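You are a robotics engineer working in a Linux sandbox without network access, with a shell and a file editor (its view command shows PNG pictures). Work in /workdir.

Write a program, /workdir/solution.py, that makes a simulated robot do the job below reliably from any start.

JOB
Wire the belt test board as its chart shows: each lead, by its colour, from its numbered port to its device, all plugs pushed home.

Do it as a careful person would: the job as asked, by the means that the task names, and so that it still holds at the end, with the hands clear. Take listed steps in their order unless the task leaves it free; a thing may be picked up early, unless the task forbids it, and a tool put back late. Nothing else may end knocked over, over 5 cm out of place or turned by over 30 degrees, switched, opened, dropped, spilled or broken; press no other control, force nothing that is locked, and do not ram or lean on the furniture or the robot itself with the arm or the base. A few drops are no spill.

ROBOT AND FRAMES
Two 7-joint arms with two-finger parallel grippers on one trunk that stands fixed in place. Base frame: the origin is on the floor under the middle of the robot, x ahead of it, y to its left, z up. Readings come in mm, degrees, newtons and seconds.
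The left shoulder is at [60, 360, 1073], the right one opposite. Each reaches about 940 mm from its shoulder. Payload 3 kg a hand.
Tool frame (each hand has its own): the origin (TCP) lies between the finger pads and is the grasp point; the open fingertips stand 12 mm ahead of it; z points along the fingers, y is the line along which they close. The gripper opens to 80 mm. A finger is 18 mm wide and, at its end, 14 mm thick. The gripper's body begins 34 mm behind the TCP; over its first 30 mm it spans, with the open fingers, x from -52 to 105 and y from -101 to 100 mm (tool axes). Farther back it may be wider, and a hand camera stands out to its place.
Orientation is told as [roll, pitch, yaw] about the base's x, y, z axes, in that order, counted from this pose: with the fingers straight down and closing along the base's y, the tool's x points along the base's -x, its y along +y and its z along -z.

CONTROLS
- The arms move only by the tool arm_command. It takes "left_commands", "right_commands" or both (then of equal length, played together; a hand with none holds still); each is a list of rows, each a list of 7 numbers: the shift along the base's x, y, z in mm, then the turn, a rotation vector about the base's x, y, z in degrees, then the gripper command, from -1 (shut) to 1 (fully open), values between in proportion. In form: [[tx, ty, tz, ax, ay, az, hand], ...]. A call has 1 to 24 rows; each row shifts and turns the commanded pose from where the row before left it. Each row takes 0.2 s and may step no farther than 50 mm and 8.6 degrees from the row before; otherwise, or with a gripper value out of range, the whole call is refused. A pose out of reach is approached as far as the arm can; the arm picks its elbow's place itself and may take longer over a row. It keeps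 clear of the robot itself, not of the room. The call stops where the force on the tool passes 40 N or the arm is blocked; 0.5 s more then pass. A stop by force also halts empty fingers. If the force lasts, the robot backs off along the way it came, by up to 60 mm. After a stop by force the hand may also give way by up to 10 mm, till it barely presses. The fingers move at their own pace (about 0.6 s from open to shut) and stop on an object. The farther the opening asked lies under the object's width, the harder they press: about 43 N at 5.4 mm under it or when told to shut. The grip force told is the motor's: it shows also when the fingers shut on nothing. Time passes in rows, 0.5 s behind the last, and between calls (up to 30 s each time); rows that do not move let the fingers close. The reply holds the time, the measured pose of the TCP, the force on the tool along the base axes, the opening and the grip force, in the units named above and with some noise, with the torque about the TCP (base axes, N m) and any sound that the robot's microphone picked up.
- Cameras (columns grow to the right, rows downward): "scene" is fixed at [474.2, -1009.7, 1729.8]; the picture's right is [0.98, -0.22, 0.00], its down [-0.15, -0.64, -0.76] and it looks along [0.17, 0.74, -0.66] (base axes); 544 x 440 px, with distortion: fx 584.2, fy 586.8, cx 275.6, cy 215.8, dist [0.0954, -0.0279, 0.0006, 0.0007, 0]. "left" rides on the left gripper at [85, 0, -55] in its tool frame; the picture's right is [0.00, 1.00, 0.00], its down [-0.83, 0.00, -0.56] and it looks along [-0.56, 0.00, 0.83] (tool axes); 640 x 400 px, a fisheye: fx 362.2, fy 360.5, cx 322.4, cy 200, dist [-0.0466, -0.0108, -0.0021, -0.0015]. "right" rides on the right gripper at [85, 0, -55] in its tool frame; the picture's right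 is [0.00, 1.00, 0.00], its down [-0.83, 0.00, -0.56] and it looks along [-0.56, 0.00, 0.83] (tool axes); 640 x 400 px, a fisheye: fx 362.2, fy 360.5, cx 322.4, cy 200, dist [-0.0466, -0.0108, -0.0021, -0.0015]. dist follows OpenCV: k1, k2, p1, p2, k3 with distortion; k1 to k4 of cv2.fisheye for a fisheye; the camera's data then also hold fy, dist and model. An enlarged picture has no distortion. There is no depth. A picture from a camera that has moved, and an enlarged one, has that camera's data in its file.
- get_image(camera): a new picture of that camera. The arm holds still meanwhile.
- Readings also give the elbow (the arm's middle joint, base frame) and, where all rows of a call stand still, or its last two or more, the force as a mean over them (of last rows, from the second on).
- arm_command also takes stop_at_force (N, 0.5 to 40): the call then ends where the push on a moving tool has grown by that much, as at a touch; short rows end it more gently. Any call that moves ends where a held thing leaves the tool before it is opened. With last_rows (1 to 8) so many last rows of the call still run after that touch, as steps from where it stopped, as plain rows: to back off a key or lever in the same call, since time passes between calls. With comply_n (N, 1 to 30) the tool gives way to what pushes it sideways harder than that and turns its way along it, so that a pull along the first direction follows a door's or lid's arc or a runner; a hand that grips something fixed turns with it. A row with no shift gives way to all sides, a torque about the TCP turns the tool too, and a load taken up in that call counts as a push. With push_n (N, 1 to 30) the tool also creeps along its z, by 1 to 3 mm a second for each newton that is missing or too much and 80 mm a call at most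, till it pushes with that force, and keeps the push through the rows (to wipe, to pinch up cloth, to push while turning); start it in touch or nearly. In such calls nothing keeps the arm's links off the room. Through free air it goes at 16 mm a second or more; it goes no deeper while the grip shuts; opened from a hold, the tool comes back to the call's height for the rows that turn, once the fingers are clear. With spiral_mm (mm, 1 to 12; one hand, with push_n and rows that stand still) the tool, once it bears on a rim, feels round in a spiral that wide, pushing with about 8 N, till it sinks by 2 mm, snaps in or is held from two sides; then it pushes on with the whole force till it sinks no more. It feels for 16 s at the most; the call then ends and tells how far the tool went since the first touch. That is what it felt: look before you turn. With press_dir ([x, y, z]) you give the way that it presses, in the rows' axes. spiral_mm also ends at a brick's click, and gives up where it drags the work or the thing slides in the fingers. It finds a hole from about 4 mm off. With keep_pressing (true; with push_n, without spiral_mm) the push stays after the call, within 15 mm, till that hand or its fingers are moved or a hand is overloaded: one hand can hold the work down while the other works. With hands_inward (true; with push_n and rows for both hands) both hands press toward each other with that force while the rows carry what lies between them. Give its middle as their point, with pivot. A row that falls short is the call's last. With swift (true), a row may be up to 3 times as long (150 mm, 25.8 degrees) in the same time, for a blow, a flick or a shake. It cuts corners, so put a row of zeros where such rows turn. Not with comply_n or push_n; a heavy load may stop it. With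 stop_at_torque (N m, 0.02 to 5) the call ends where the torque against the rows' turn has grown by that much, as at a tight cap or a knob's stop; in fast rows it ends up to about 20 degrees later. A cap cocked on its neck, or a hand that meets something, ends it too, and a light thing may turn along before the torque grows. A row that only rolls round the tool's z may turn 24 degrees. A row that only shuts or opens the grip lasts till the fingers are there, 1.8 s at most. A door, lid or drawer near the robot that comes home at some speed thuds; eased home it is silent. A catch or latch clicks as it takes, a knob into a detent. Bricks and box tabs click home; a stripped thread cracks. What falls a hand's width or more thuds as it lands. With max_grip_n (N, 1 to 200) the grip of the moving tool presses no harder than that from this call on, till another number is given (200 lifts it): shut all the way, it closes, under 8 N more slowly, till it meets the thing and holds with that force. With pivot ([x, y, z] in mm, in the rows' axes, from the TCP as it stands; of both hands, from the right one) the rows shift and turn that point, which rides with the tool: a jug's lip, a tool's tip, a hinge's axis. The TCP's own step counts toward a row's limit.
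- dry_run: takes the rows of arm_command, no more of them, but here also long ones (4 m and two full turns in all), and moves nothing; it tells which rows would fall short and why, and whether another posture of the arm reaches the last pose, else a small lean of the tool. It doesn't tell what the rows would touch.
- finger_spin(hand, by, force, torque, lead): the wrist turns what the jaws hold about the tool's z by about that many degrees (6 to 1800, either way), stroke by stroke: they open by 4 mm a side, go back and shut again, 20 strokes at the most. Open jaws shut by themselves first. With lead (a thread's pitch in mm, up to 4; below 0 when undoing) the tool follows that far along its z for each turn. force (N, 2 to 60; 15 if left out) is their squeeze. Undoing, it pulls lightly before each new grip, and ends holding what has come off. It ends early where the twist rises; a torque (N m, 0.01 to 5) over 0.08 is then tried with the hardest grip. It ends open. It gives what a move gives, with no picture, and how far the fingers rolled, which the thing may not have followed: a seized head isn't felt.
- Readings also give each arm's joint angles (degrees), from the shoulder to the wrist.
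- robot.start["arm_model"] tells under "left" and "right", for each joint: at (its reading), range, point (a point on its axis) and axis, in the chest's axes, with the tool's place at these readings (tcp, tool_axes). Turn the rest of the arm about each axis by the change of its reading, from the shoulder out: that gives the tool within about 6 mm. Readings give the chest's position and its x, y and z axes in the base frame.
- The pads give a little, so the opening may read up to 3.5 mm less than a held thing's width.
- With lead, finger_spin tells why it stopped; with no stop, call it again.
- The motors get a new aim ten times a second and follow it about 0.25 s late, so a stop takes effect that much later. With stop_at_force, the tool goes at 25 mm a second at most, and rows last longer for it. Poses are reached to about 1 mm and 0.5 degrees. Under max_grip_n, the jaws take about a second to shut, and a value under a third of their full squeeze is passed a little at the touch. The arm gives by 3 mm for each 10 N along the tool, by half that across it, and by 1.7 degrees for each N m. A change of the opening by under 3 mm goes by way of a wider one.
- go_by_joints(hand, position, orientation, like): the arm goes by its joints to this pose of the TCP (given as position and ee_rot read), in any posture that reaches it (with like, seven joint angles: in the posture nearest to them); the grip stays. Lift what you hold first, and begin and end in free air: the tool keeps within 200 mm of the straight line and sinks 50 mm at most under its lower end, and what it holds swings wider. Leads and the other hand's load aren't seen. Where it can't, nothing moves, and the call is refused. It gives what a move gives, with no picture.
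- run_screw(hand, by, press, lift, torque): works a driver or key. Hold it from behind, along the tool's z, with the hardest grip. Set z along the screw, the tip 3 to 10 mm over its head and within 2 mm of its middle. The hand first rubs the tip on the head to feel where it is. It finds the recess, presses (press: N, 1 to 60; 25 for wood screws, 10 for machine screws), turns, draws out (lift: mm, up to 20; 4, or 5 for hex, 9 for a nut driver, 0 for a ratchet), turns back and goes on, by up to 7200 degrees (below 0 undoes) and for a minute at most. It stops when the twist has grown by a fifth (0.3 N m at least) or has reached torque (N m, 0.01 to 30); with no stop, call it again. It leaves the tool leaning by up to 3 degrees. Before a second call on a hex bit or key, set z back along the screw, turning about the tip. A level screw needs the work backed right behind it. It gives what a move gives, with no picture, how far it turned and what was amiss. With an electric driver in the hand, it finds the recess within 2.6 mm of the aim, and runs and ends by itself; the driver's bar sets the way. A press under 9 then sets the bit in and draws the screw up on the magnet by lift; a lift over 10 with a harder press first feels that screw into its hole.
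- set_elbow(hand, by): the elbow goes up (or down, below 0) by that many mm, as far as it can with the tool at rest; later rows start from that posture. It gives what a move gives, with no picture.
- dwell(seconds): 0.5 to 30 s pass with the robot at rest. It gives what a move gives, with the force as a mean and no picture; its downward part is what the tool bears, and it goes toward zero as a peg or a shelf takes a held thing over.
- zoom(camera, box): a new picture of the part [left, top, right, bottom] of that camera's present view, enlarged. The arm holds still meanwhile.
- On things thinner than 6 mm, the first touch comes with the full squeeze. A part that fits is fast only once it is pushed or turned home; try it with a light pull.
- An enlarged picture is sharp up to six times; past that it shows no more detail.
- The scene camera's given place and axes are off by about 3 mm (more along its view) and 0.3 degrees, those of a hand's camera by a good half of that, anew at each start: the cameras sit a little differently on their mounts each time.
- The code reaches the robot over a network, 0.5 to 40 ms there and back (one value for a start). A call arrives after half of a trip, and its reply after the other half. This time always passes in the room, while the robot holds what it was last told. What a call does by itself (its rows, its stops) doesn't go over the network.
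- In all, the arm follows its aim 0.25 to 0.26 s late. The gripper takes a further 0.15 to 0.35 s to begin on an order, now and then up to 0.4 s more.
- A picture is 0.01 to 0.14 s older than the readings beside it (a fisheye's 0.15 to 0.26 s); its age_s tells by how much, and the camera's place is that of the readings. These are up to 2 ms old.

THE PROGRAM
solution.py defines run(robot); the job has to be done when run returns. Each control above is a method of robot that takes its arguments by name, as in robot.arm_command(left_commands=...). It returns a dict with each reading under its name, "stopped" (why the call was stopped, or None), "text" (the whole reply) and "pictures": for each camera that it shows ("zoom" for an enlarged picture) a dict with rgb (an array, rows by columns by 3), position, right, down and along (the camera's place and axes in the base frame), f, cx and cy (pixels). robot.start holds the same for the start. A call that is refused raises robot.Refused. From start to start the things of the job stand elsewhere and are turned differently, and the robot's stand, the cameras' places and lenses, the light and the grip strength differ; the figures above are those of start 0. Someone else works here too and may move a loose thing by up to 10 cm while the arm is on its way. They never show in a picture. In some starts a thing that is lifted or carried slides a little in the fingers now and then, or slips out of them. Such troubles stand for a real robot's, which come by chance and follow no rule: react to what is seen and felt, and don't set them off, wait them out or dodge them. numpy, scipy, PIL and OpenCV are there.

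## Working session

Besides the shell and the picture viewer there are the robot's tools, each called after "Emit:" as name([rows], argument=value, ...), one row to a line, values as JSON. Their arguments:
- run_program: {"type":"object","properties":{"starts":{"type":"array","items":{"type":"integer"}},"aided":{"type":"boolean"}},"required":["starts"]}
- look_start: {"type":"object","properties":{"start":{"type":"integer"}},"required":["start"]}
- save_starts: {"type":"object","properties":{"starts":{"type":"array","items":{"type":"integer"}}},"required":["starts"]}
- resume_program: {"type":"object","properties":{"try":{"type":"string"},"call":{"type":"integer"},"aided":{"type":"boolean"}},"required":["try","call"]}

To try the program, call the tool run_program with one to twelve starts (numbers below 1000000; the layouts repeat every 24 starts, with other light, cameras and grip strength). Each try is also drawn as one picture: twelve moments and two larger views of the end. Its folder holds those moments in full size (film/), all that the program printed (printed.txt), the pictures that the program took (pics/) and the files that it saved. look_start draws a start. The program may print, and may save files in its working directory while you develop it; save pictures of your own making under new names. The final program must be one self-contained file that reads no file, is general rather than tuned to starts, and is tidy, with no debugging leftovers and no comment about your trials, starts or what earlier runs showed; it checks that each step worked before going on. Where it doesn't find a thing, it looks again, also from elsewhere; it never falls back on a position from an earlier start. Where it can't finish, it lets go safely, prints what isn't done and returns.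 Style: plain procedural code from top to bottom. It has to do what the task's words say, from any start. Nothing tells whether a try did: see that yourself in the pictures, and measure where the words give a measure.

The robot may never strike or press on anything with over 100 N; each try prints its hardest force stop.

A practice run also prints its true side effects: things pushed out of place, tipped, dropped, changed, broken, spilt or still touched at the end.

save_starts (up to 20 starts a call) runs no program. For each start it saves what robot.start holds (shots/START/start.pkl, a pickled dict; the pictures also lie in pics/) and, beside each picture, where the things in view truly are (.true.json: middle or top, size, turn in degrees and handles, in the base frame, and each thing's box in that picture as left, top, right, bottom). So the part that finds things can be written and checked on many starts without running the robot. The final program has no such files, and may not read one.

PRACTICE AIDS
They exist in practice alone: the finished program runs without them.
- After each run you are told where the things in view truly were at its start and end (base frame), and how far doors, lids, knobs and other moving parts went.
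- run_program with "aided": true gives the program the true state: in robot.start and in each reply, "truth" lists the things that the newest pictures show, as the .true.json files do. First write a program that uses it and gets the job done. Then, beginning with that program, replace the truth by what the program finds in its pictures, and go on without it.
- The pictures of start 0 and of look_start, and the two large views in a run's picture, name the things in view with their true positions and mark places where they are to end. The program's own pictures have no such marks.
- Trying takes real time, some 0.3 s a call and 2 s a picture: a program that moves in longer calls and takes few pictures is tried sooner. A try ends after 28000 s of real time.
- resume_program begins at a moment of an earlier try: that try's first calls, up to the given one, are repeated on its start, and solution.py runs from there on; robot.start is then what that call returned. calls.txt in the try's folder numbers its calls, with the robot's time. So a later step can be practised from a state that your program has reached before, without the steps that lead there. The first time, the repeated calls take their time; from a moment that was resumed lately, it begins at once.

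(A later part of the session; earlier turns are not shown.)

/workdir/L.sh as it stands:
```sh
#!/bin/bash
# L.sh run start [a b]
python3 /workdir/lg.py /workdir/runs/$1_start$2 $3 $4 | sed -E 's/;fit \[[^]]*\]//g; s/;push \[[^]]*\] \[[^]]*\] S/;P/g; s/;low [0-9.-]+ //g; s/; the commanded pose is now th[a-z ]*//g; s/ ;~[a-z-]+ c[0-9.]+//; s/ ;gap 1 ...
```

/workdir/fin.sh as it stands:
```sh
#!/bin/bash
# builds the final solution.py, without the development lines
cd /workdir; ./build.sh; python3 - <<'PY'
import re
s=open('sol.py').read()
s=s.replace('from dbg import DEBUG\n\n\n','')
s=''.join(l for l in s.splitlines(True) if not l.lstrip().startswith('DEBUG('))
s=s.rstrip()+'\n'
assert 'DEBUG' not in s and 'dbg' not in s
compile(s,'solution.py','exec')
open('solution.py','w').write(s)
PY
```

Emit:
run_program(starts=[168,172,173,178,179,181,183,189,169,186,184,188])

```text
start 168: the program ran to its end; ended at 873 s after 518 calls; force stops 0; side effects: none; picture: runs/052_start168/film.png
truly, at the start (base frame, mm): yellow lead middle [710.0, 349.0, 743.0]; yellow plug middle [683.0, 208.0, 747.0], turned -1.0 degrees; yellow plug middle [731.0, 207.0, 747.0], turned 178.0 degrees; green lead middle [543.0, -318.0, 741.0]; green plug middle [573.0, -178.0, 747.0], turned -23.0 degrees; green plug middle [617.0, -196.0, 747.0], turned -23.0 degrees; orange lead middle [641.0, 374.0, 743.0]; orange plug middle [586.0, 242.0, 747.0], turned -12.0 degrees; orange plug middle [632.0, 231.0, 747.0], turned 167.0 degrees; blue lead middle [641.0, -333.0, 743.0]; blue plug middle [683.0, -196.0, 747.0], turned 153.0 degrees; blue plug middle [725.0, -217.0, 747.0], turned 152.0 degrees; purple lead middle [561.0, 84.0, 743.0]; purple plug middle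 [605.0, -53.0, 747.0], turned -152.0 degrees; purple plug middle [647.0, -30.0, 747.0], turned -152.0 degrees
truly, at the end (base frame, mm): yellow lead middle [668.0, -45.0, 773.0]; yellow plug middle [770.0, 84.0, 792.0], turned -91.0 degrees; yellow plug middle [770.0, -175.0, 792.0], turned 90.0 degrees; green lead middle [671.0, 190.0, 779.0]; green plug middle [770.0, 335.0, 792.0], turned 91.0 degrees; green plug middle [770.0, 42.0, 792.0], turned -91.0 degrees; orange lead middle [679.0, -172.0, 776.0]; orange plug middle [770.0, 0.0, 792.0], turned -96.0 degrees; orange plug middle [770.0, -345.0, 792.0], turned 93.0 degrees; blue lead middle [673.0, 83.0, 781.0]; blue plug middle [770.0, 210.0, 792.0], turned 91.0 degrees; blue plug middle [770.0, -42.0, 792.0], turned 93.0 degrees; purple lead middle [638.0, -167.0, 762.0]; purple plug middle [770.0, -255.0, 792.0], turned -96.0 degrees; purple plug middle [770.0, -84.0, 792.0], turned -91.0 degrees
All leads are wired as the chart shows, and all plugs were seen to be home.
end 873.0 turns 18

start 172: the program ran to its end; ended at 825 s after 511 calls; force stops 0; side effects: none; picture: runs/052_start172/film.png
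truly, at the start (base frame, mm): yellow lead middle [751.0, 321.0, 743.0]; yellow plug middle [691.0, 206.0, 747.0], turned -37.0 degrees; yellow plug middle [729.0, 177.0, 747.0], turned 142.0 degrees; green lead middle [633.0, -388.0, 744.0]; green plug middle [576.0, -253.0, 747.0], turned 15.0 degrees; green plug middle [618.0, -248.0, 747.0], turned 15.0 degrees; orange lead middle [620.0, 319.0, 743.0]; orange plug middle [573.0, 184.0, 747.0], turned -9.0 degrees; orange plug middle [620.0, 176.0, 747.0], turned 170.0 degrees; blue lead middle [685.0, -391.0, 744.0]; blue plug middle [673.0, -250.0, 747.0], turned 175.0 degrees; blue plug middle [721.0, -251.0, 747.0], turned 175.0 degrees; purple lead middle [644.0, 82.0, 743.0]; purple plug middle [649.0, -53.0, 747.0], turned 18.0 degrees; purple plug middle [695.0, -39.0, 747.0], turned -163.0 degrees
truly, at the end (base frame, mm): yellow lead middle [681.0, -45.0, 779.0]; yellow plug middle [770.0, 84.0, 792.0], turned -144.0 degrees; yellow plug middle [770.0, -175.0, 792.0], turned -90.0 degrees; green lead middle [662.0, 188.0, 774.0]; green plug middle [770.0, 42.0, 792.0], turned 89.0 degrees; green plug middle [770.0, 335.0, 792.0], turned -89.0 degrees; orange lead middle [675.0, -165.0, 774.0]; orange plug middle [770.0, 0.0, 792.0], turned -94.0 degrees; orange plug middle [770.0, -345.0, 792.0], turned 94.0 degrees; blue lead middle [655.0, 82.0, 777.0]; blue plug middle [770.0, -42.0, 792.0], turned -90.0 degrees; blue plug middle [771.0, 210.0, 792.0], turned -90.0 degrees; purple lead middle [644.0, -168.0, 761.0]; purple plug middle [770.0, -255.0, 792.0], turned -118.0 degrees; purple plug middle [770.0, -84.0, 792.0], turned -98.0 degrees
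All leads are wired as the chart shows, and all plugs were seen to be home.
end 824.6 turns 18

start 173: the program ran to its end; ended at 794 s after 464 calls; force stops 0; side effects: wi green lead a on the floor; wi green lead b on the floor; picture: runs/052_start173/film.png
truly, at the start (base frame, mm): yellow lead middle [660.0, 402.0, 744.0]; yellow plug middle [674.0, 259.0, 747.0], turned 19.0 degrees; yellow plug middle [723.0, 273.0, 748.0], turned -96.0 degrees; green lead middle [559.0, -317.0, 743.0]; green plug middle [579.0, -175.0, 747.0], turned -18.0 degrees; green plug middle [625.0, -190.0, 747.0], turned -18.0 degrees; orange lead middle [721.0, 319.0, 743.0]; orange plug middle [684.0, 181.0, 747.0], turned 174.0 degrees; orange plug middle [731.0, 176.0, 747.0], turned 174.0 degrees; blue lead middle [700.0, -278.0, 743.0]; blue plug middle [696.0, -135.0, 747.0], turned 172.0 degrees; blue plug middle [743.0, -142.0, 747.0], turned 171.0 degrees; purple lead middle [617.0, 120.0, 743.0]; purple plug middle [635.0, -22.0, 747.0], turned 17.0 degrees; purple plug middle [681.0, -9.0, 747.0], turned -164.0 degrees
truly, at the end (base frame, mm): yellow lead middle [680.0, 1.0, 777.0]; yellow plug middle [770.0, 134.0, 792.0], turned 92.0 degrees; yellow plug middle [770.0, -125.0, 792.0], turned -90.0 degrees; green lead middle [496.0, -283.0, 5.0]; green plug middle [392.0, -223.0, 8.0], turned -96.0 degrees; green plug middle [352.0, -223.0, 7.0], turned 63.0 degrees; orange lead middle [675.0, -116.0, 774.0]; orange plug middle [770.0, 50.0, 792.0], turned -91.0 degrees; orange plug middle [770.0, -295.0, 792.0], turned -103.0 degrees; blue lead middle [656.0, 132.0, 777.0]; blue plug middle [770.0, 8.0, 791.0], turned -82.0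 degrees; blue plug middle [770.0, 260.0, 792.0], turned -90.0 degrees; purple lead middle [640.0, -117.0, 761.0]; purple plug middle [770.0, -205.0, 792.0], turned -103.0 degrees; purple plug middle [770.0, -34.0, 792.0], turned -91.0 degrees
Stopped: no loose plug could be found and reached
Not done: 2 of the green lead's plugs.
end 794.2 turns 21

start 178: the program ran to its end; ended at 958 s after 563 calls; force stops 0; side effects: none; picture: runs/052_start178/film.png
truly, at the start (base frame, mm): yellow lead middle [742.0, 431.0, 743.0]; yellow plug middle [669.0, 309.0, 747.0], turned 156.0 degrees; yellow plug middle [713.0, 290.0, 747.0], turned 157.0 degrees; green lead middle [633.0, -298.0, 743.0]; green plug middle [569.0, -169.0, 747.0], turned 40.0 degrees; green plug middle [615.0, -155.0, 747.0], turned 17.0 degrees; orange lead middle [576.0, 397.0, 743.0]; orange plug middle [563.0, 254.0, 747.0], turned 5.0 degrees; orange plug middle [611.0, 258.0, 747.0], turned -176.0 degrees; blue lead middle [754.0, -310.0, 745.0]; blue plug middle [690.0, -186.0, 747.0], turned -155.0 degrees; blue plug middle [733.0, -166.0, 747.0], turned 25.0 degrees; purple lead middle [656.0, 198.0, 743.0]; purple plug middle [578.0, 86.0, 747.0], turned -11.0 degrees; purple plug middle [624.0, 76.0, 747.0], turned 168.0 degrees
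truly, at the end (base frame, mm): yellow lead middle [665.0, 5.0, 774.0]; yellow plug middle [770.0, 134.0, 792.0], turned -96.0 degrees; yellow plug middle [770.0, -125.0, 792.0], turned -91.0 degrees; green lead middle [664.0, 238.0, 775.0]; green plug middle [770.0, 92.0, 792.0], turned 89.0 degrees; green plug middle [770.0, 385.0, 792.0], turned -89.0 degrees; orange lead middle [680.0, -121.0, 771.0]; orange plug middle [770.0, 50.0, 792.0], turned -101.0 degrees; orange plug middle [770.0, -295.0, 791.0], turned -97.0 degrees; blue lead middle [659.0, 132.0, 776.0]; blue plug middle [770.0, 8.0, 792.0], turned 91.0 degrees; blue plug middle [770.0, 260.0, 792.0], turned -85.0 degrees; purple lead middle [680.0, -83.0, 772.0]; purple plug middle [770.0, -34.0, 792.0], turned 87.0 degrees; purple plug middle [770.0, -205.0, 792.0], turned 91.0 degrees
All leads are wired as the chart shows, and all plugs were seen to be home.
end 958.0 turns 20

start 179: the program ran to its end; ended at 1036 s after 628 calls; force stops 0; side effects: none; picture: runs/052_start179/film.png
truly, at the start (base frame, mm): yellow lead middle [756.0, 345.0, 743.0]; yellow plug middle [696.0, 218.0, 747.0], turned -22.0 degrees; yellow plug middle [741.0, 200.0, 747.0], turned 158.0 degrees; green lead middle [628.0, -450.0, 743.0]; green plug middle [582.0, -314.0, 747.0], turned 32.0 degrees; green plug middle [629.0, -307.0, 747.0], turned 10.0 degrees; orange lead middle [627.0, 277.0, 743.0]; orange plug middle [575.0, 144.0, 747.0], turned -11.0 degrees; orange plug middle [621.0, 134.0, 747.0], turned 168.0 degrees; blue lead middle [744.0, -366.0, 743.0]; blue plug middle [701.0, -231.0, 747.0], turned -170.0 degrees; blue plug middle [748.0, -222.0, 747.0],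 turned -170.0 degrees; purple lead middle [705.0, 62.0, 743.0]; purple plug middle [639.0, -66.0, 747.0], turned -17.0 degrees; purple plug middle [685.0, -80.0, 747.0], turned 162.0 degrees
truly, at the end (base frame, mm): yellow lead middle [670.0, -95.0, 772.0]; yellow plug middle [770.0, 34.0, 792.0], turned 91.0 degrees; yellow plug middle [770.0, -225.0, 792.0], turned 90.0 degrees; green lead middle [681.0, 136.0, 778.0]; green plug middle [770.0, -8.0, 792.0], turned -90.0 degrees; green plug middle [770.0, 285.0, 792.0], turned -92.0 degrees; orange lead middle [677.0, -223.0, 776.0]; orange plug middle [770.0, -50.0, 792.0], turned 109.0 degrees; orange plug middle [770.0, -395.0, 792.0], turned 97.0 degrees; blue lead middle [650.0, 42.0, 776.0]; blue plug middle [770.0, -92.0, 792.0], turned -94.0 degrees; blue plug middle [770.0, 160.0, 792.0], turned -92.0 degrees; purple lead middle [638.0, -215.0, 764.0]; purple plug middle [770.0, -305.0, 792.0], turned -91.0 degrees; purple plug middle [770.0, -134.0, 792.0], turned 96.0 degrees
All leads are wired as the chart shows, and all plugs were seen to be home.
end 1036.0 turns 26

start 181: the program ran to its end; ended at 882 s after 538 calls; force stops 0; side effects: none; picture: runs/052_start181/film.png
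truly, at the start (base frame, mm): yellow lead middle [708.0, 298.0, 743.0]; yellow plug middle [682.0, 157.0, 747.0], turned -1.0 degrees; yellow plug middle [729.0, 156.0, 747.0], turned 179.0 degrees; green lead middle [567.0, -320.0, 743.0]; green plug middle [578.0, -177.0, 747.0], turned -12.0 degrees; green plug middle [624.0, -188.0, 747.0], turned -13.0 degrees; orange lead middle [570.0, 384.0, 743.0]; orange plug middle [592.0, 243.0, 747.0], turned 20.0 degrees; orange plug middle [637.0, 258.0, 747.0], turned -162.0 degrees; blue lead middle [704.0, -365.0, 743.0]; blue plug middle [677.0, -225.0, 747.0], turned -179.0 degrees; blue plug middle [725.0, -223.0, 747.0], turned -180.0 degrees; purple lead middle [675.0, 114.0, 743.0]; purple plug middle [662.0, 0.0, 747.0], turned -29.0 degrees; purple plug middle [704.0, -23.0, 747.0], turned 150.0 degrees
truly, at the end (base frame, mm): yellow lead middle [664.0, -44.0, 774.0]; yellow plug middle [770.0, 84.0, 792.0], turned -90.0 degrees; yellow plug middle [770.0, -175.0, 792.0], turned -105.0 degrees; green lead middle [666.0, 188.0, 775.0]; green plug middle [770.0, 42.0, 792.0], turned 89.0 degrees; green plug middle [770.0, 335.0, 792.0], turned -92.0 degrees; orange lead middle [678.0, -172.0, 774.0]; orange plug middle [770.0, 0.0, 792.0], turned 122.0 degrees; orange plug middle [770.0, -345.0, 792.0], turned -92.0 degrees; blue lead middle [656.0, 83.0, 778.0]; blue plug middle [770.0, -42.0, 792.0], turned -90.0 degrees; blue plug middle [771.0, 210.0, 792.0], turned -90.0 degrees; purple lead middle [647.0, -197.0, 765.0]; purple plug middle [770.0, -255.0, 792.0], turned 91.0 degrees; purple plug middle [770.0, -84.0, 792.0], turned 101.0 degrees
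All leads are wired as the chart shows, and all plugs were seen to be home.
end 882.0 turns 19

start 183: the program ran to its end; ended at 994 s after 593 calls; force stops 0; side effects: none; picture: runs/052_start183/film.png
truly, at the start (base frame, mm): yellow lead middle [745.0, 247.0, 745.0]; yellow plug middle [700.0, 117.0, 747.0], turned -17.0 degrees; yellow plug middle [745.0, 103.0, 747.0], turned 162.0 degrees; green lead middle [567.0, -320.0, 743.0]; green plug middle [572.0, -177.0, 747.0], turned -8.0 degrees; green plug middle [619.0, -186.0, 747.0], turned -11.0 degrees; orange lead middle [690.0, 424.0, 743.0]; orange plug middle [651.0, 286.0, 747.0], turned -5.0 degrees; orange plug middle [698.0, 281.0, 747.0], turned 173.0 degrees; blue lead middle [716.0, -356.0, 743.0]; blue plug middle [676.0, -219.0, 747.0], turned -173.0 degrees; blue plug middle [723.0, -213.0, 747.0], turned -174.0 degrees; purple lead middle [557.0, 29.0, 742.0]; purple plug middle [605.0, -107.0, 747.0], turned -151.0 degrees; purple plug middle [647.0, -83.0, 747.0], turned -151.0 degrees
truly, at the end (base frame, mm): yellow lead middle [672.0, -42.0, 772.0]; yellow plug middle [770.0, 84.0, 792.0], turned 92.0 degrees; yellow plug middle [770.0, -175.0, 791.0], turned 98.0 degrees; green lead middle [667.0, 189.0, 775.0]; green plug middle [770.0, 42.0, 792.0], turned 89.0 degrees; green plug middle [770.0, 335.0, 792.0], turned -90.0 degrees; orange lead middle [677.0, -172.0, 775.0]; orange plug middle [770.0, 0.0, 792.0], turned -91.0 degrees; orange plug middle [770.0, -345.0, 792.0], turned -94.0 degrees; blue lead middle [656.0, 84.0, 778.0]; blue plug middle [770.0, -42.0, 792.0], turned 88.0 degrees; blue plug middle [770.0, 210.0, 792.0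], turned -90.0 degrees; purple lead middle [638.0, -166.0, 763.0]; purple plug middle [770.0, -255.0, 792.0], turned -92.0 degrees; purple plug middle [770.0, -84.0, 792.0], turned 92.0 degrees
All leads are wired as the chart shows, and all plugs were seen to be home.
end 994.4 turns 23

start 189: the program ran to its end; ended at 701 s after 427 calls; force stops 0; side effects: none; picture: runs/052_start189/film.png
truly, at the start (base frame, mm): yellow lead middle [736.0, 263.0, 743.0]; yellow plug middle [685.0, 131.0, 747.0], turned -14.0 degrees; yellow plug middle [731.0, 119.0, 747.0], turned 166.0 degrees; green lead middle [703.0, -260.0, 743.0]; green plug middle [702.0, -116.0, 747.0], turned 170.0 degrees; green plug middle [749.0, -124.0, 747.0], turned -9.0 degrees; orange lead middle [584.0, 378.0, 743.0]; orange plug middle [573.0, 235.0, 747.0], turned 6.0 degrees; orange plug middle [621.0, 240.0, 747.0], turned -175.0 degrees; blue lead middle [665.0, -336.0, 744.0]; blue plug middle [677.0, -193.0, 747.0], turned -15.0 degrees; blue plug middle [724.0, -206.0, 747.0], turned -14.0 degrees; purple lead middle [643.0, 92.0, 743.0]; purple plug middle [652.0, -52.0, 747.0], turned 14.0 degrees; purple plug middle [699.0, -41.0, 747.0], turned -167.0 degrees
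truly, at the end (base frame, mm): yellow lead middle [669.0, -45.0, 770.0]; yellow plug middle [770.0, 84.0, 792.0], turned -91.0 degrees; yellow plug middle [770.0, -175.0, 792.0], turned 90.0 degrees; green lead middle [681.0, 188.0, 777.0]; green plug middle [770.0, 335.0, 792.0], turned 90.0 degrees; green plug middle [770.0, 42.0, 792.0], turned -90.0 degrees; orange lead middle [679.0, -172.0, 777.0]; orange plug middle [770.0, 0.0, 792.0], turned 93.0 degrees; orange plug middle [770.0, -345.0, 792.0], turned -92.0 degrees; blue plug middle [724.0, -613.0, 765.0], turned -148.0 degrees; purple lead middle [638.0, -167.0, 764.0]; purple plug middle [770.0, -255.0, 792.0], turned -95.0 degrees; purple plug middle [770.0, -84.0, 792.0], turned 92.0 degrees
Stopped: no loose plug could be found and reached
Not done: 2 of the blue lead's plugs.
end 701.4 turns 19

start 169: the program ran to its end; ended at 712 s after 444 calls; force stops 0; side effects: none; picture: runs/052_start169/film.png
truly, at the start (base frame, mm): yellow lead middle [626.0, 355.0, 743.0]; yellow plug middle [687.0, 225.0, 747.0], turned 35.0 degrees; yellow plug middle [726.0, 252.0, 747.0], turned -146.0 degrees; green lead middle [571.0, -326.0, 743.0]; green plug middle [559.0, -183.0, 747.0], turned 19.0 degrees; green plug middle [607.0, -187.0, 747.0], turned -4.0 degrees; orange lead middle [704.0, 236.0, 745.0]; orange plug middle [678.0, 97.0, 747.0], turned 0.0 degrees; orange plug middle [726.0, 96.0, 747.0], turned 180.0 degrees; blue lead middle [746.0, -360.0, 743.0]; blue plug middle [679.0, -243.0, 747.0], turned -146.0 degrees; blue plug middle [719.0, -217.0, 747.0], turned -149.0 degrees; purple lead middle [656.0, 87.0, 743.0]; purple plug middle [641.0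, -44.0, 747.0], turned -14.0 degrees; purple plug middle [687.0, -56.0, 747.0], turned 165.0 degrees
truly, at the end (base frame, mm): yellow lead middle [670.0, -45.0, 771.0]; yellow plug middle [770.0, 84.0, 792.0], turned 99.0 degrees; yellow plug middle [770.0, -175.0, 792.0], turned 90.0 degrees; green lead middle [663.0, 188.0, 775.0]; green plug middle [770.0, 42.0, 792.0], turned -89.0 degrees; green plug middle [770.0, 335.0, 792.0], turned -90.0 degrees; orange lead middle [668.0, -173.0, 773.0]; orange plug middle [770.0, -345.0, 792.0], turned -91.0 degrees; orange plug middle [770.0, 0.0, 792.0], turned 91.0 degrees; blue lead middle [663.0, 81.0, 776.0]; blue plug middle [770.0, -42.0, 792.0], turned 89.0 degrees; blue plug middle [770.0, 210.0, 792.0], turned 85.0 degrees; purple lead middle [642.0, -187.0, 764.0]; purple plug middle [770.0, -255.0, 792.0], turned 91.0 degrees; purple plug middle [770.0, -84.0, 792.0], turned -107.0 degrees
All leads are wired as the chart shows, and all plugs were seen to be home.
end 712.4 turns 15

start 186: the program ran to its end; ended at 879 s after 505 calls; force stops 0; side effects: none; picture: runs/052_start186/film.png
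truly, at the start (base frame, mm): yellow lead middle [692.0, 475.0, 743.0]; yellow plug middle [674.0, 333.0, 747.0], turned 3.0 degrees; yellow plug middle [721.0, 335.0, 747.0], turned -178.0 degrees; green lead middle [692.0, -325.0, 744.0]; green plug middle [696.0, -182.0, 747.0], turned 169.0 degrees; green plug middle [743.0, -191.0, 747.0], turned 169.0 degrees; orange lead middle [620.0, 504.0, 743.0]; orange plug middle [582.0, 366.0, 747.0], turned -5.0 degrees; orange plug middle [629.0, 361.0, 747.0], turned 174.0 degrees; blue lead middle [684.0, -221.0, 743.0]; blue plug middle [679.0, -78.0, 747.0], turned 172.0 degrees; blue plug middle [727.0, -84.0, 747.0], turned 171.0 degrees; purple lead middle [676.0, 155.0, 743.0]; purple plug middle [575.0, 53.0, 747.0], turned -35.0 degrees; purple plug middle [614.0, 25.0, 747.0], turned 144.0 degrees
truly, at the end (base frame, mm): yellow lead middle [670.0, 54.0, 771.0]; yellow plug middle [770.0, 184.0, 792.0], turned 92.0 degrees; yellow plug middle [770.0, -75.0, 792.0], turned 88.0 degrees; green lead middle [658.0, 289.0, 772.0]; green plug middle [770.0, 142.0, 792.0], turned -86.0 degrees; green plug middle [770.0, 435.0, 792.0], turned 90.0 degrees; orange lead middle [681.0, -71.0, 783.0]; orange plug middle [770.0, 100.0, 792.0], turned 96.0 degrees; orange plug middle [770.0, -245.0, 792.0], turned -91.0 degrees; blue lead middle [660.0, -518.0, 567.0]; blue plug middle [636.0, -590.0, 748.0], turned -157.0 degrees; purple lead middle [653.0, -73.0, 776.0]; purple plug middle [770.0, -155.0, 792.0], turned -91.0 degrees; purple plug middle [770.0, 16.0, 792.0], turned 94.0 degrees
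Stopped: no loose plug could be found and reached
Not done: 2 of the blue lead's plugs.
end 878.7 turns 23

start 184: the program ran to its end; ended at 861 s after 509 calls; force stops 0; side effects: none; picture: runs/052_start184/film.png
truly, at the start (base frame, mm): yellow lead middle [649.0, 294.0, 743.0]; yellow plug middle [677.0, 154.0, 747.0], turned -162.0 degrees; yellow plug middle [722.0, 171.0, 747.0], turned -160.0 degrees; green lead middle [551.0, -386.0, 742.0]; green plug middle [576.0, -245.0, 747.0], turned -20.0 degrees; green plug middle [621.0, -261.0, 747.0], turned -20.0 degrees; orange lead middle [542.0, 328.0, 741.0]; orange plug middle [597.0, 195.0, 748.0], turned -150.0 degrees; orange plug middle [635.0, 220.0, 747.0], turned -151.0 degrees; blue lead middle [740.0, -379.0, 743.0]; blue plug middle [685.0, -249.0, 747.0], turned -164.0 degrees; blue plug middle [731.0, -235.0, 747.0], turned -164.0 degrees; purple lead middle [656.0, 85.0, 743.0]; purple plug middle [693.0, -51.0, 747.0], turned 20.0 degrees; purple plug middle [738.0, -35.0, 747.0], turned -160.0 degrees
truly, at the end (base frame, mm): yellow lead middle [668.0, -95.0, 771.0]; yellow plug middle [770.0, 34.0, 792.0], turned 106.0 degrees; yellow plug middle [770.0, -225.0, 792.0], turned 129.0 degrees; green lead middle [680.0, 138.0, 778.0]; green plug middle [770.0, 285.0, 792.0], turned 91.0 degrees; green plug middle [770.0, -8.0, 792.0], turned -90.0 degrees; orange lead middle [669.0, -223.0, 774.0]; orange plug middle [770.0, -395.0, 792.0], turned -94.0 degrees; orange plug middle [770.0, -50.0, 792.0], turned 94.0 degrees; blue lead middle [662.0, 32.0, 776.0]; blue plug middle [770.0, -92.0, 792.0], turned 87.0 degrees; blue plug middle [770.0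, 160.0, 792.0], turned -91.0 degrees; purple lead middle [638.0, -224.0, 764.0]; purple plug middle [770.0, -305.0, 792.0], turned -91.0 degrees; purple plug middle [770.0, -134.0, 792.0], turned 93.0 degrees
All leads are wired as the chart shows, and all plugs were seen to be home.
end 861.1 turns 17

start 188: the program ran to its end; ended at 869 s after 504 calls; force stops 0; side effects: none; picture: runs/052_start188/film.png
truly, at the start (base frame, mm): yellow lead middle [679.0, 325.0, 743.0]; yellow plug middle [695.0, 182.0, 747.0], turned 17.0 degrees; yellow plug middle [741.0, 196.0, 747.0], turned -164.0 degrees; green lead middle [572.0, -341.0, 744.0]; green plug middle [560.0, -192.0, 747.0], turned 171.0 degrees; green plug middle [607.0, -210.0, 748.0], turned -166.0 degrees; orange lead middle [581.0, 344.0, 743.0]; orange plug middle [565.0, 202.0, 747.0], turned 4.0 degrees; orange plug middle [613.0, 205.0, 747.0], turned -177.0 degrees; blue lead middle [626.0, -316.0, 744.0]; blue plug middle [651.0, -175.0, 747.0], turned -13.0 degrees; blue plug middle [693.0, -191.0, 747.0], turned -20.0 degrees; purple lead middle [579.0, 33.0, 743.0]; purple plug middle [597.0, -109.0, 747.0], turned 18.0 degrees; purple plug middle [643.0, -95.0, 747.0], turned -163.0 degrees
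truly, at the end (base frame, mm): yellow lead middle [672.0, -45.0, 767.0]; yellow plug middle [770.0, 84.0, 792.0], turned 92.0 degrees; green lead middle [663.0, 178.0, 764.0]; green plug middle [770.0, 42.0, 792.0], turned 90.0 degrees; green plug middle [770.0, 335.0, 792.0], turned -86.0 degrees; orange lead middle [670.0, -173.0, 773.0]; orange plug middle [770.0, -345.0, 792.0], turned -91.0 degrees; orange plug middle [770.0, 0.0, 792.0], turned 90.0 degrees; blue lead middle [666.0, 82.0, 774.0]; blue plug middle [770.0, -42.0, 792.0], turned 89.0 degrees; blue plug middle [770.0, 210.0, 792.0], turned -86.0 degrees; purple lead middle [639.0, -165.0, 762.0]; purple plug middle [770.0, -255.0, 792.0], turned 87.0 degrees; purple plug middle [770.0, -84.0, 792.0], turned 91.0 degrees
All leads are wired as the chart shows, and all plugs were seen to be home.
end 869.1 turns 18
```

```bash
cd /workdir; cp -r src src_v12; ./fin.sh; cp solution.py final_v12.py; wc -l src/*; python3 t_over.py 052 | tail -20; for s in 173 189 186; do echo == $s; W=200 ./L.sh 052 $s | head -50; done
```

```text
  288 src/a_base.py
   66 src/b_board.py
  183 src/c_calib.py
  230 src/d_survey.py
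  416 src/e_plan.py
  300 src/f_handle.py
   91 src/g_run.py
 1574 total
052
   ('carry', 0) n, over edge, other [1, 0, 0]
   ('retow', '320-350') n, over edge, other [5, 0, 1]
   ('retow', '<320') n, over edge, other [1, 0, 0]
   ('retow', '>350') n, over edge, other [5, 0, 0]
   ('retow-against', '320-350') n, over edge, other [1, 0, 0]
   ('retow-against', '<320') n, over edge, other [2, 0, 0]
   ('tow', '320-350') n, over edge, other [42, 6, 3]
   ('tow', '<320') n, over edge, other [2, 0, 1]
   ('tow', '>350') n, over edge, other [8, 0, 2]
   ('tow-against', '320-350') n, over edge, other [2, 1, 0]
   ('tow-against', '>350') n, over edge, other [2, 0, 0]
== 173
 ;ELBOW arm_command [270.3, 440.2, 1309.3] [45.9, -378.7, 1398.8] [679.8, 379.1, 855.4] [0.0, -15.2, -15.2]
1 t=51 R blue>pull - c0.4 yaw -9 s1 w14 b245 at -106,-420 ;gap 3.8 ;ELBOW n49 arm_command [50.1, 348.1, 1401.3] [334.6, -501.1, 1183.8] [479.6, 379.9, 999.6] [-0.2, 0.2, 0.0] ;ELBOW n50 arm_command [5
2 t=85 R green>pull - c1.3 yaw -1 s1 w14 b235 at -248,-461 ;gap 3.7 ;ELBOW n65 arm_command [49.8, 348.9, 1400.7] [286.2, -501.0, 1263.4] [481.1, 380.5, 1000.1] [0.2, -0.1, 0.1] ;ELBOW n66 arm_command 
3 t=117 R purple>-84 c0.4 yaw -58 s-1 w28 at -104,-51 ;tow -424 0.0 False P N N ;anew purple ;tow -464 0.7 True ;outside [-314. -106. 130.] [-56. -83. 60.] ;unwind right [ 44. 12. -8. 141. -12. 20. 47
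6 t=273 R purple>-255 c0.0 yaw -87 s1 w23 at -146,-450 P
7 t=314 L yellow>shift - c0.8 yaw -71 s1 w14 b47 at -122,255 ;unwind left [ -6. 6. 8. 123. -1. 54. 3.] [ 1. 6. 2. 123. -3. 53. -46.] ;gap 3.7 ;shift [-156. 195. 14.] [-171. 241. 14.] 0.0
8 t=344 L yellow>84 c0.0 yaw -84 s1 w23 at -168,204 ;unwind left [ 6. 6. -4. 122. 1. 54. 1.] [ 4. 6. -1. 124. -3. 53. -54.] ;tow 414 0.1 False P
9 t=397 L yellow>-175 relay c0.0 yaw 84 s-1 w23 at -172,443 >-136,-192,-75
10 t=435 R yellow>-175 c0.0 yaw -82 s1 w23 at -141,-178 P
11 t=476 L orange>0 c1.9 yaw -93 s1 w57 at -115,146 ;unwind left [-16. 7. 18. 122. -2. 54. 4.] [ -6. 6. 8. 124. -5. 52. -60.] ;tow 340 0.0 False P
12 t=534 L orange>-345 relay c0.4 yaw 36 s-1 w28 at -88,287 >-172,96,90
13 t=568 R orange>-345 c0.0 yaw 57 s-1 w23 at -171,109 ;unwind right [ 8. 8. 4. 120. 0. 54. 12.] [ 6. 8. 6. 120. -2. 55. -26.] P
14 t=611 R blue>-42 c0.0 yaw 98 s-1 w23 at -96,-512 ;unwind right [ 14. 8. -2. 120. 1. 55. 11.] [ 4. 8. 9. 121. -4. 53. -53.] ;tow -382 0.0 False P ;unwind right [ 8. 34. 36. 89. -19. 66. 48.] [31. 29
15 t=682 R blue>210 relay c1.2 yaw -61 s1 w44 at -157,-385 >-160,160,75
16 t=717 L blue>210 c0.0 yaw 89 s-1 w23 at -162,144 P N N N N N ;end 794.2
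== 189

1 t=50 R blue>pull - c0.1 yaw -18 s-1 w14 b235 at -151,-425 ;gap 3.7 ;ELBOW n47 arm_command [47.8, 357.3, 1398.5] [324.0, -520.8, 1167.5] [478.4, 380.8, 1001.0] [-0.1, 0.0, 0.0] ;ELBOW n48 arm_command
2 t=86 R green>pull - c4.3 yaw 91 s1 w14 b185 at -27,-466 ;unwind right [ -0. 7. 8. 121. -1. 55. 8.] [ -3. 7. 11. 123. -5. 53. -52.] ;gap 3.7
3 t=120 R purple>-255 c0.0 yaw -75 s1 w23 at -133,-43 ;tow 75 0.2 False P
4 t=174 R purple>-84 c1.2 yaw 61 s-1 w28 b12 at -115,101 ;unwind right [ 9. 7. -2. 121. 1. 55. 7.] [ 8. 7. 0. 122. -2. 54. -34.] ;gap 21.8
5 t=203 R purple>-84 c4.7 yaw 59 s-1 w62 at -132,110 ;unwind right [ 13. 7. -6. 122. 2. 54. 6.] [ 2. 7. 6. 122. -3. 54. -32.] P
6 t=241 L orange>0 c0.0 yaw -84 s1 w23 at -210,244 ;unwind left [ 1. 7. 7. 122. -0. 54. 8.] [ -2. 7. 10. 122. -4. 53. -48.] ;tow 340 0.0 False P ;unwind left [ 2. 28. 36. 98. -16. 62. 44.] [18. 24. 17
7 t=299 L orange>-345 relay c0.0 yaw 60 s-1 w23 at -111,303 >-136,-192,-75
8 t=336 R orange>-345 c0.1 yaw -77 s-1 w23 at -137,-181 P
9 t=376 L yellow>84 c2.3 yaw -94 s1 w62 at -113,146 ;unwind left [ -4. 7. 12. 122. -1. 54. 8.] [ 0. 6. 8. 123. -4. 52. -56.] ;tow 414 0.1 False P
10 t=429 L yellow>-175 relay c0.0 yaw 74 s-1 w23 at -165,414 >-160,176,90
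11 t=463 R yellow>-175 c0.0 yaw 71 s-1 w23 at -191,236 ;unwind right [ 3. 7. 4. 122. 0. 54. 7.] [ 1. 7. 7. 122. -3. 54. -40.] P
12 t=505 R green>42 c0.3 yaw 42 s-1 w23 at -86,-463 ;unwind right [ 13. 7. -6. 122. 1. 54. 6.] [ 4. 7. 4. 122. -2. 54. -21.] ;tow -338 0.8 True ;outside [-314. -585. 130.] [ -84. -461. 59.] ;unwind ri
13 t=588 R green>335 relay c0.4 yaw -63 s1 w28 at -138,-350 >-160,208,75
14 t=624 L green>335 c0.0 yaw 89 s-1 w23 at -156,200 P N N N N N ;end 701.4
== 186
 ;ELBOW arm_command [264.1, 473.1, 1302.4] [48.1, -372.2, 1398.3] [684.5, 430.3, 853.9] [0.1, -15.0, -15.2] ;ELBOW n8 arm_command [291.4, 440.0, 1286.2] [48.1, -372.2, 1398.3] [696.8, 296.7, 853.3] [0
1 t=50 R green>pull - c0.6 yaw -29 s-1 w14 b235 at -118,-518 ;gap 3.6
2 t=83 R blue>pull - c4.6 yaw 93 s1 w14 b185 at -68,-470 ;unwind right [ 6. 10. 11. 117. -1. 56. 18.] [ 6. 10. 12. 118. -5. 55. -45.] ;gap 3.5
3 t=115 R purple>-84 c3.1 yaw 219 s-1 w28 at -164,-67 ;unwind right [ 15. 10. 2. 117. 1. 56. 17.] [ 5. 8. 13. 121. -5. 49. -133.] ;tow -424 0.1 False P N N ;anew purple ;tow 146 8.2 False  0.99 ;P Tru
6 t=248 R purple>-255 c0.0 yaw 93 s-1 w23 at -196,144 ;unwind right [ -2. 10. 20. 118. -3. 55. 20.] [ 4. 10. 14. 118. -6. 54. -44.] P
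7 t=290 L orange>0 c0.0 yaw -97 s1 w23 at -201,275 ;unwind left [ -4. 6. 1. 123. -0. 54. -3.] [ -7. 5. 4. 125. -4. 52. -68.] ;tow 340 0.7 False P N N ;anew orange ;tow 380 1.2 False  0.99 ;P True
10 t=418 L orange>-345 relay c4.6 yaw 77 s-1 w23 at -140,366 >-160,-304,-75
11 t=456 R orange>-345 c0.4 yaw -75 s1 w28 at -160,-294 P
12 t=493 L yellow>84 c0.0 yaw -89 s1 w23 at -114,236 ;unwind left [ 0. 6. -3. 123. 0. 54. -3.] [ -2. 6. -0. 124. -4. 52. -63.] ;tow 414 0.1 False P
13 t=549 L yellow>-175 c0.0 yaw 80 s-1 w23 at -168,430 P
14 t=590 R green>42 relay c0.0 yaw 99 s-1 w23 at -119,-514 ;unwind right [ 14. 10. 3. 117. 1. 55. 17.] [ 10. 10. 8. 118. -5. 54. -49.] >-172,48,90
15 t=645 L green>42 c0.0 yaw 86 s-1 w23 at -173,45 ;tow 382 2.0 False ;ELBOW n386 arm_command [109.4, 442.1, 1387.4] [45.5, -377.9, 1398.6] [687.3, 540.4, 1234.1] [-0.5, -39.9, 0.5] P ;unwind left [ 6
18 t=803 L green>335 c0.0 yaw 66 s-1 w23 at -132,314 ;ELBOW n459 arm_command [301.1, 431.7, 1281.9] [48.7, -371.3, 1401.3] [715.0, 436.1, 828.0] [0.1, -10.2, 0.4] ;ELBOW n460 arm_command [300.0, 436.1
```

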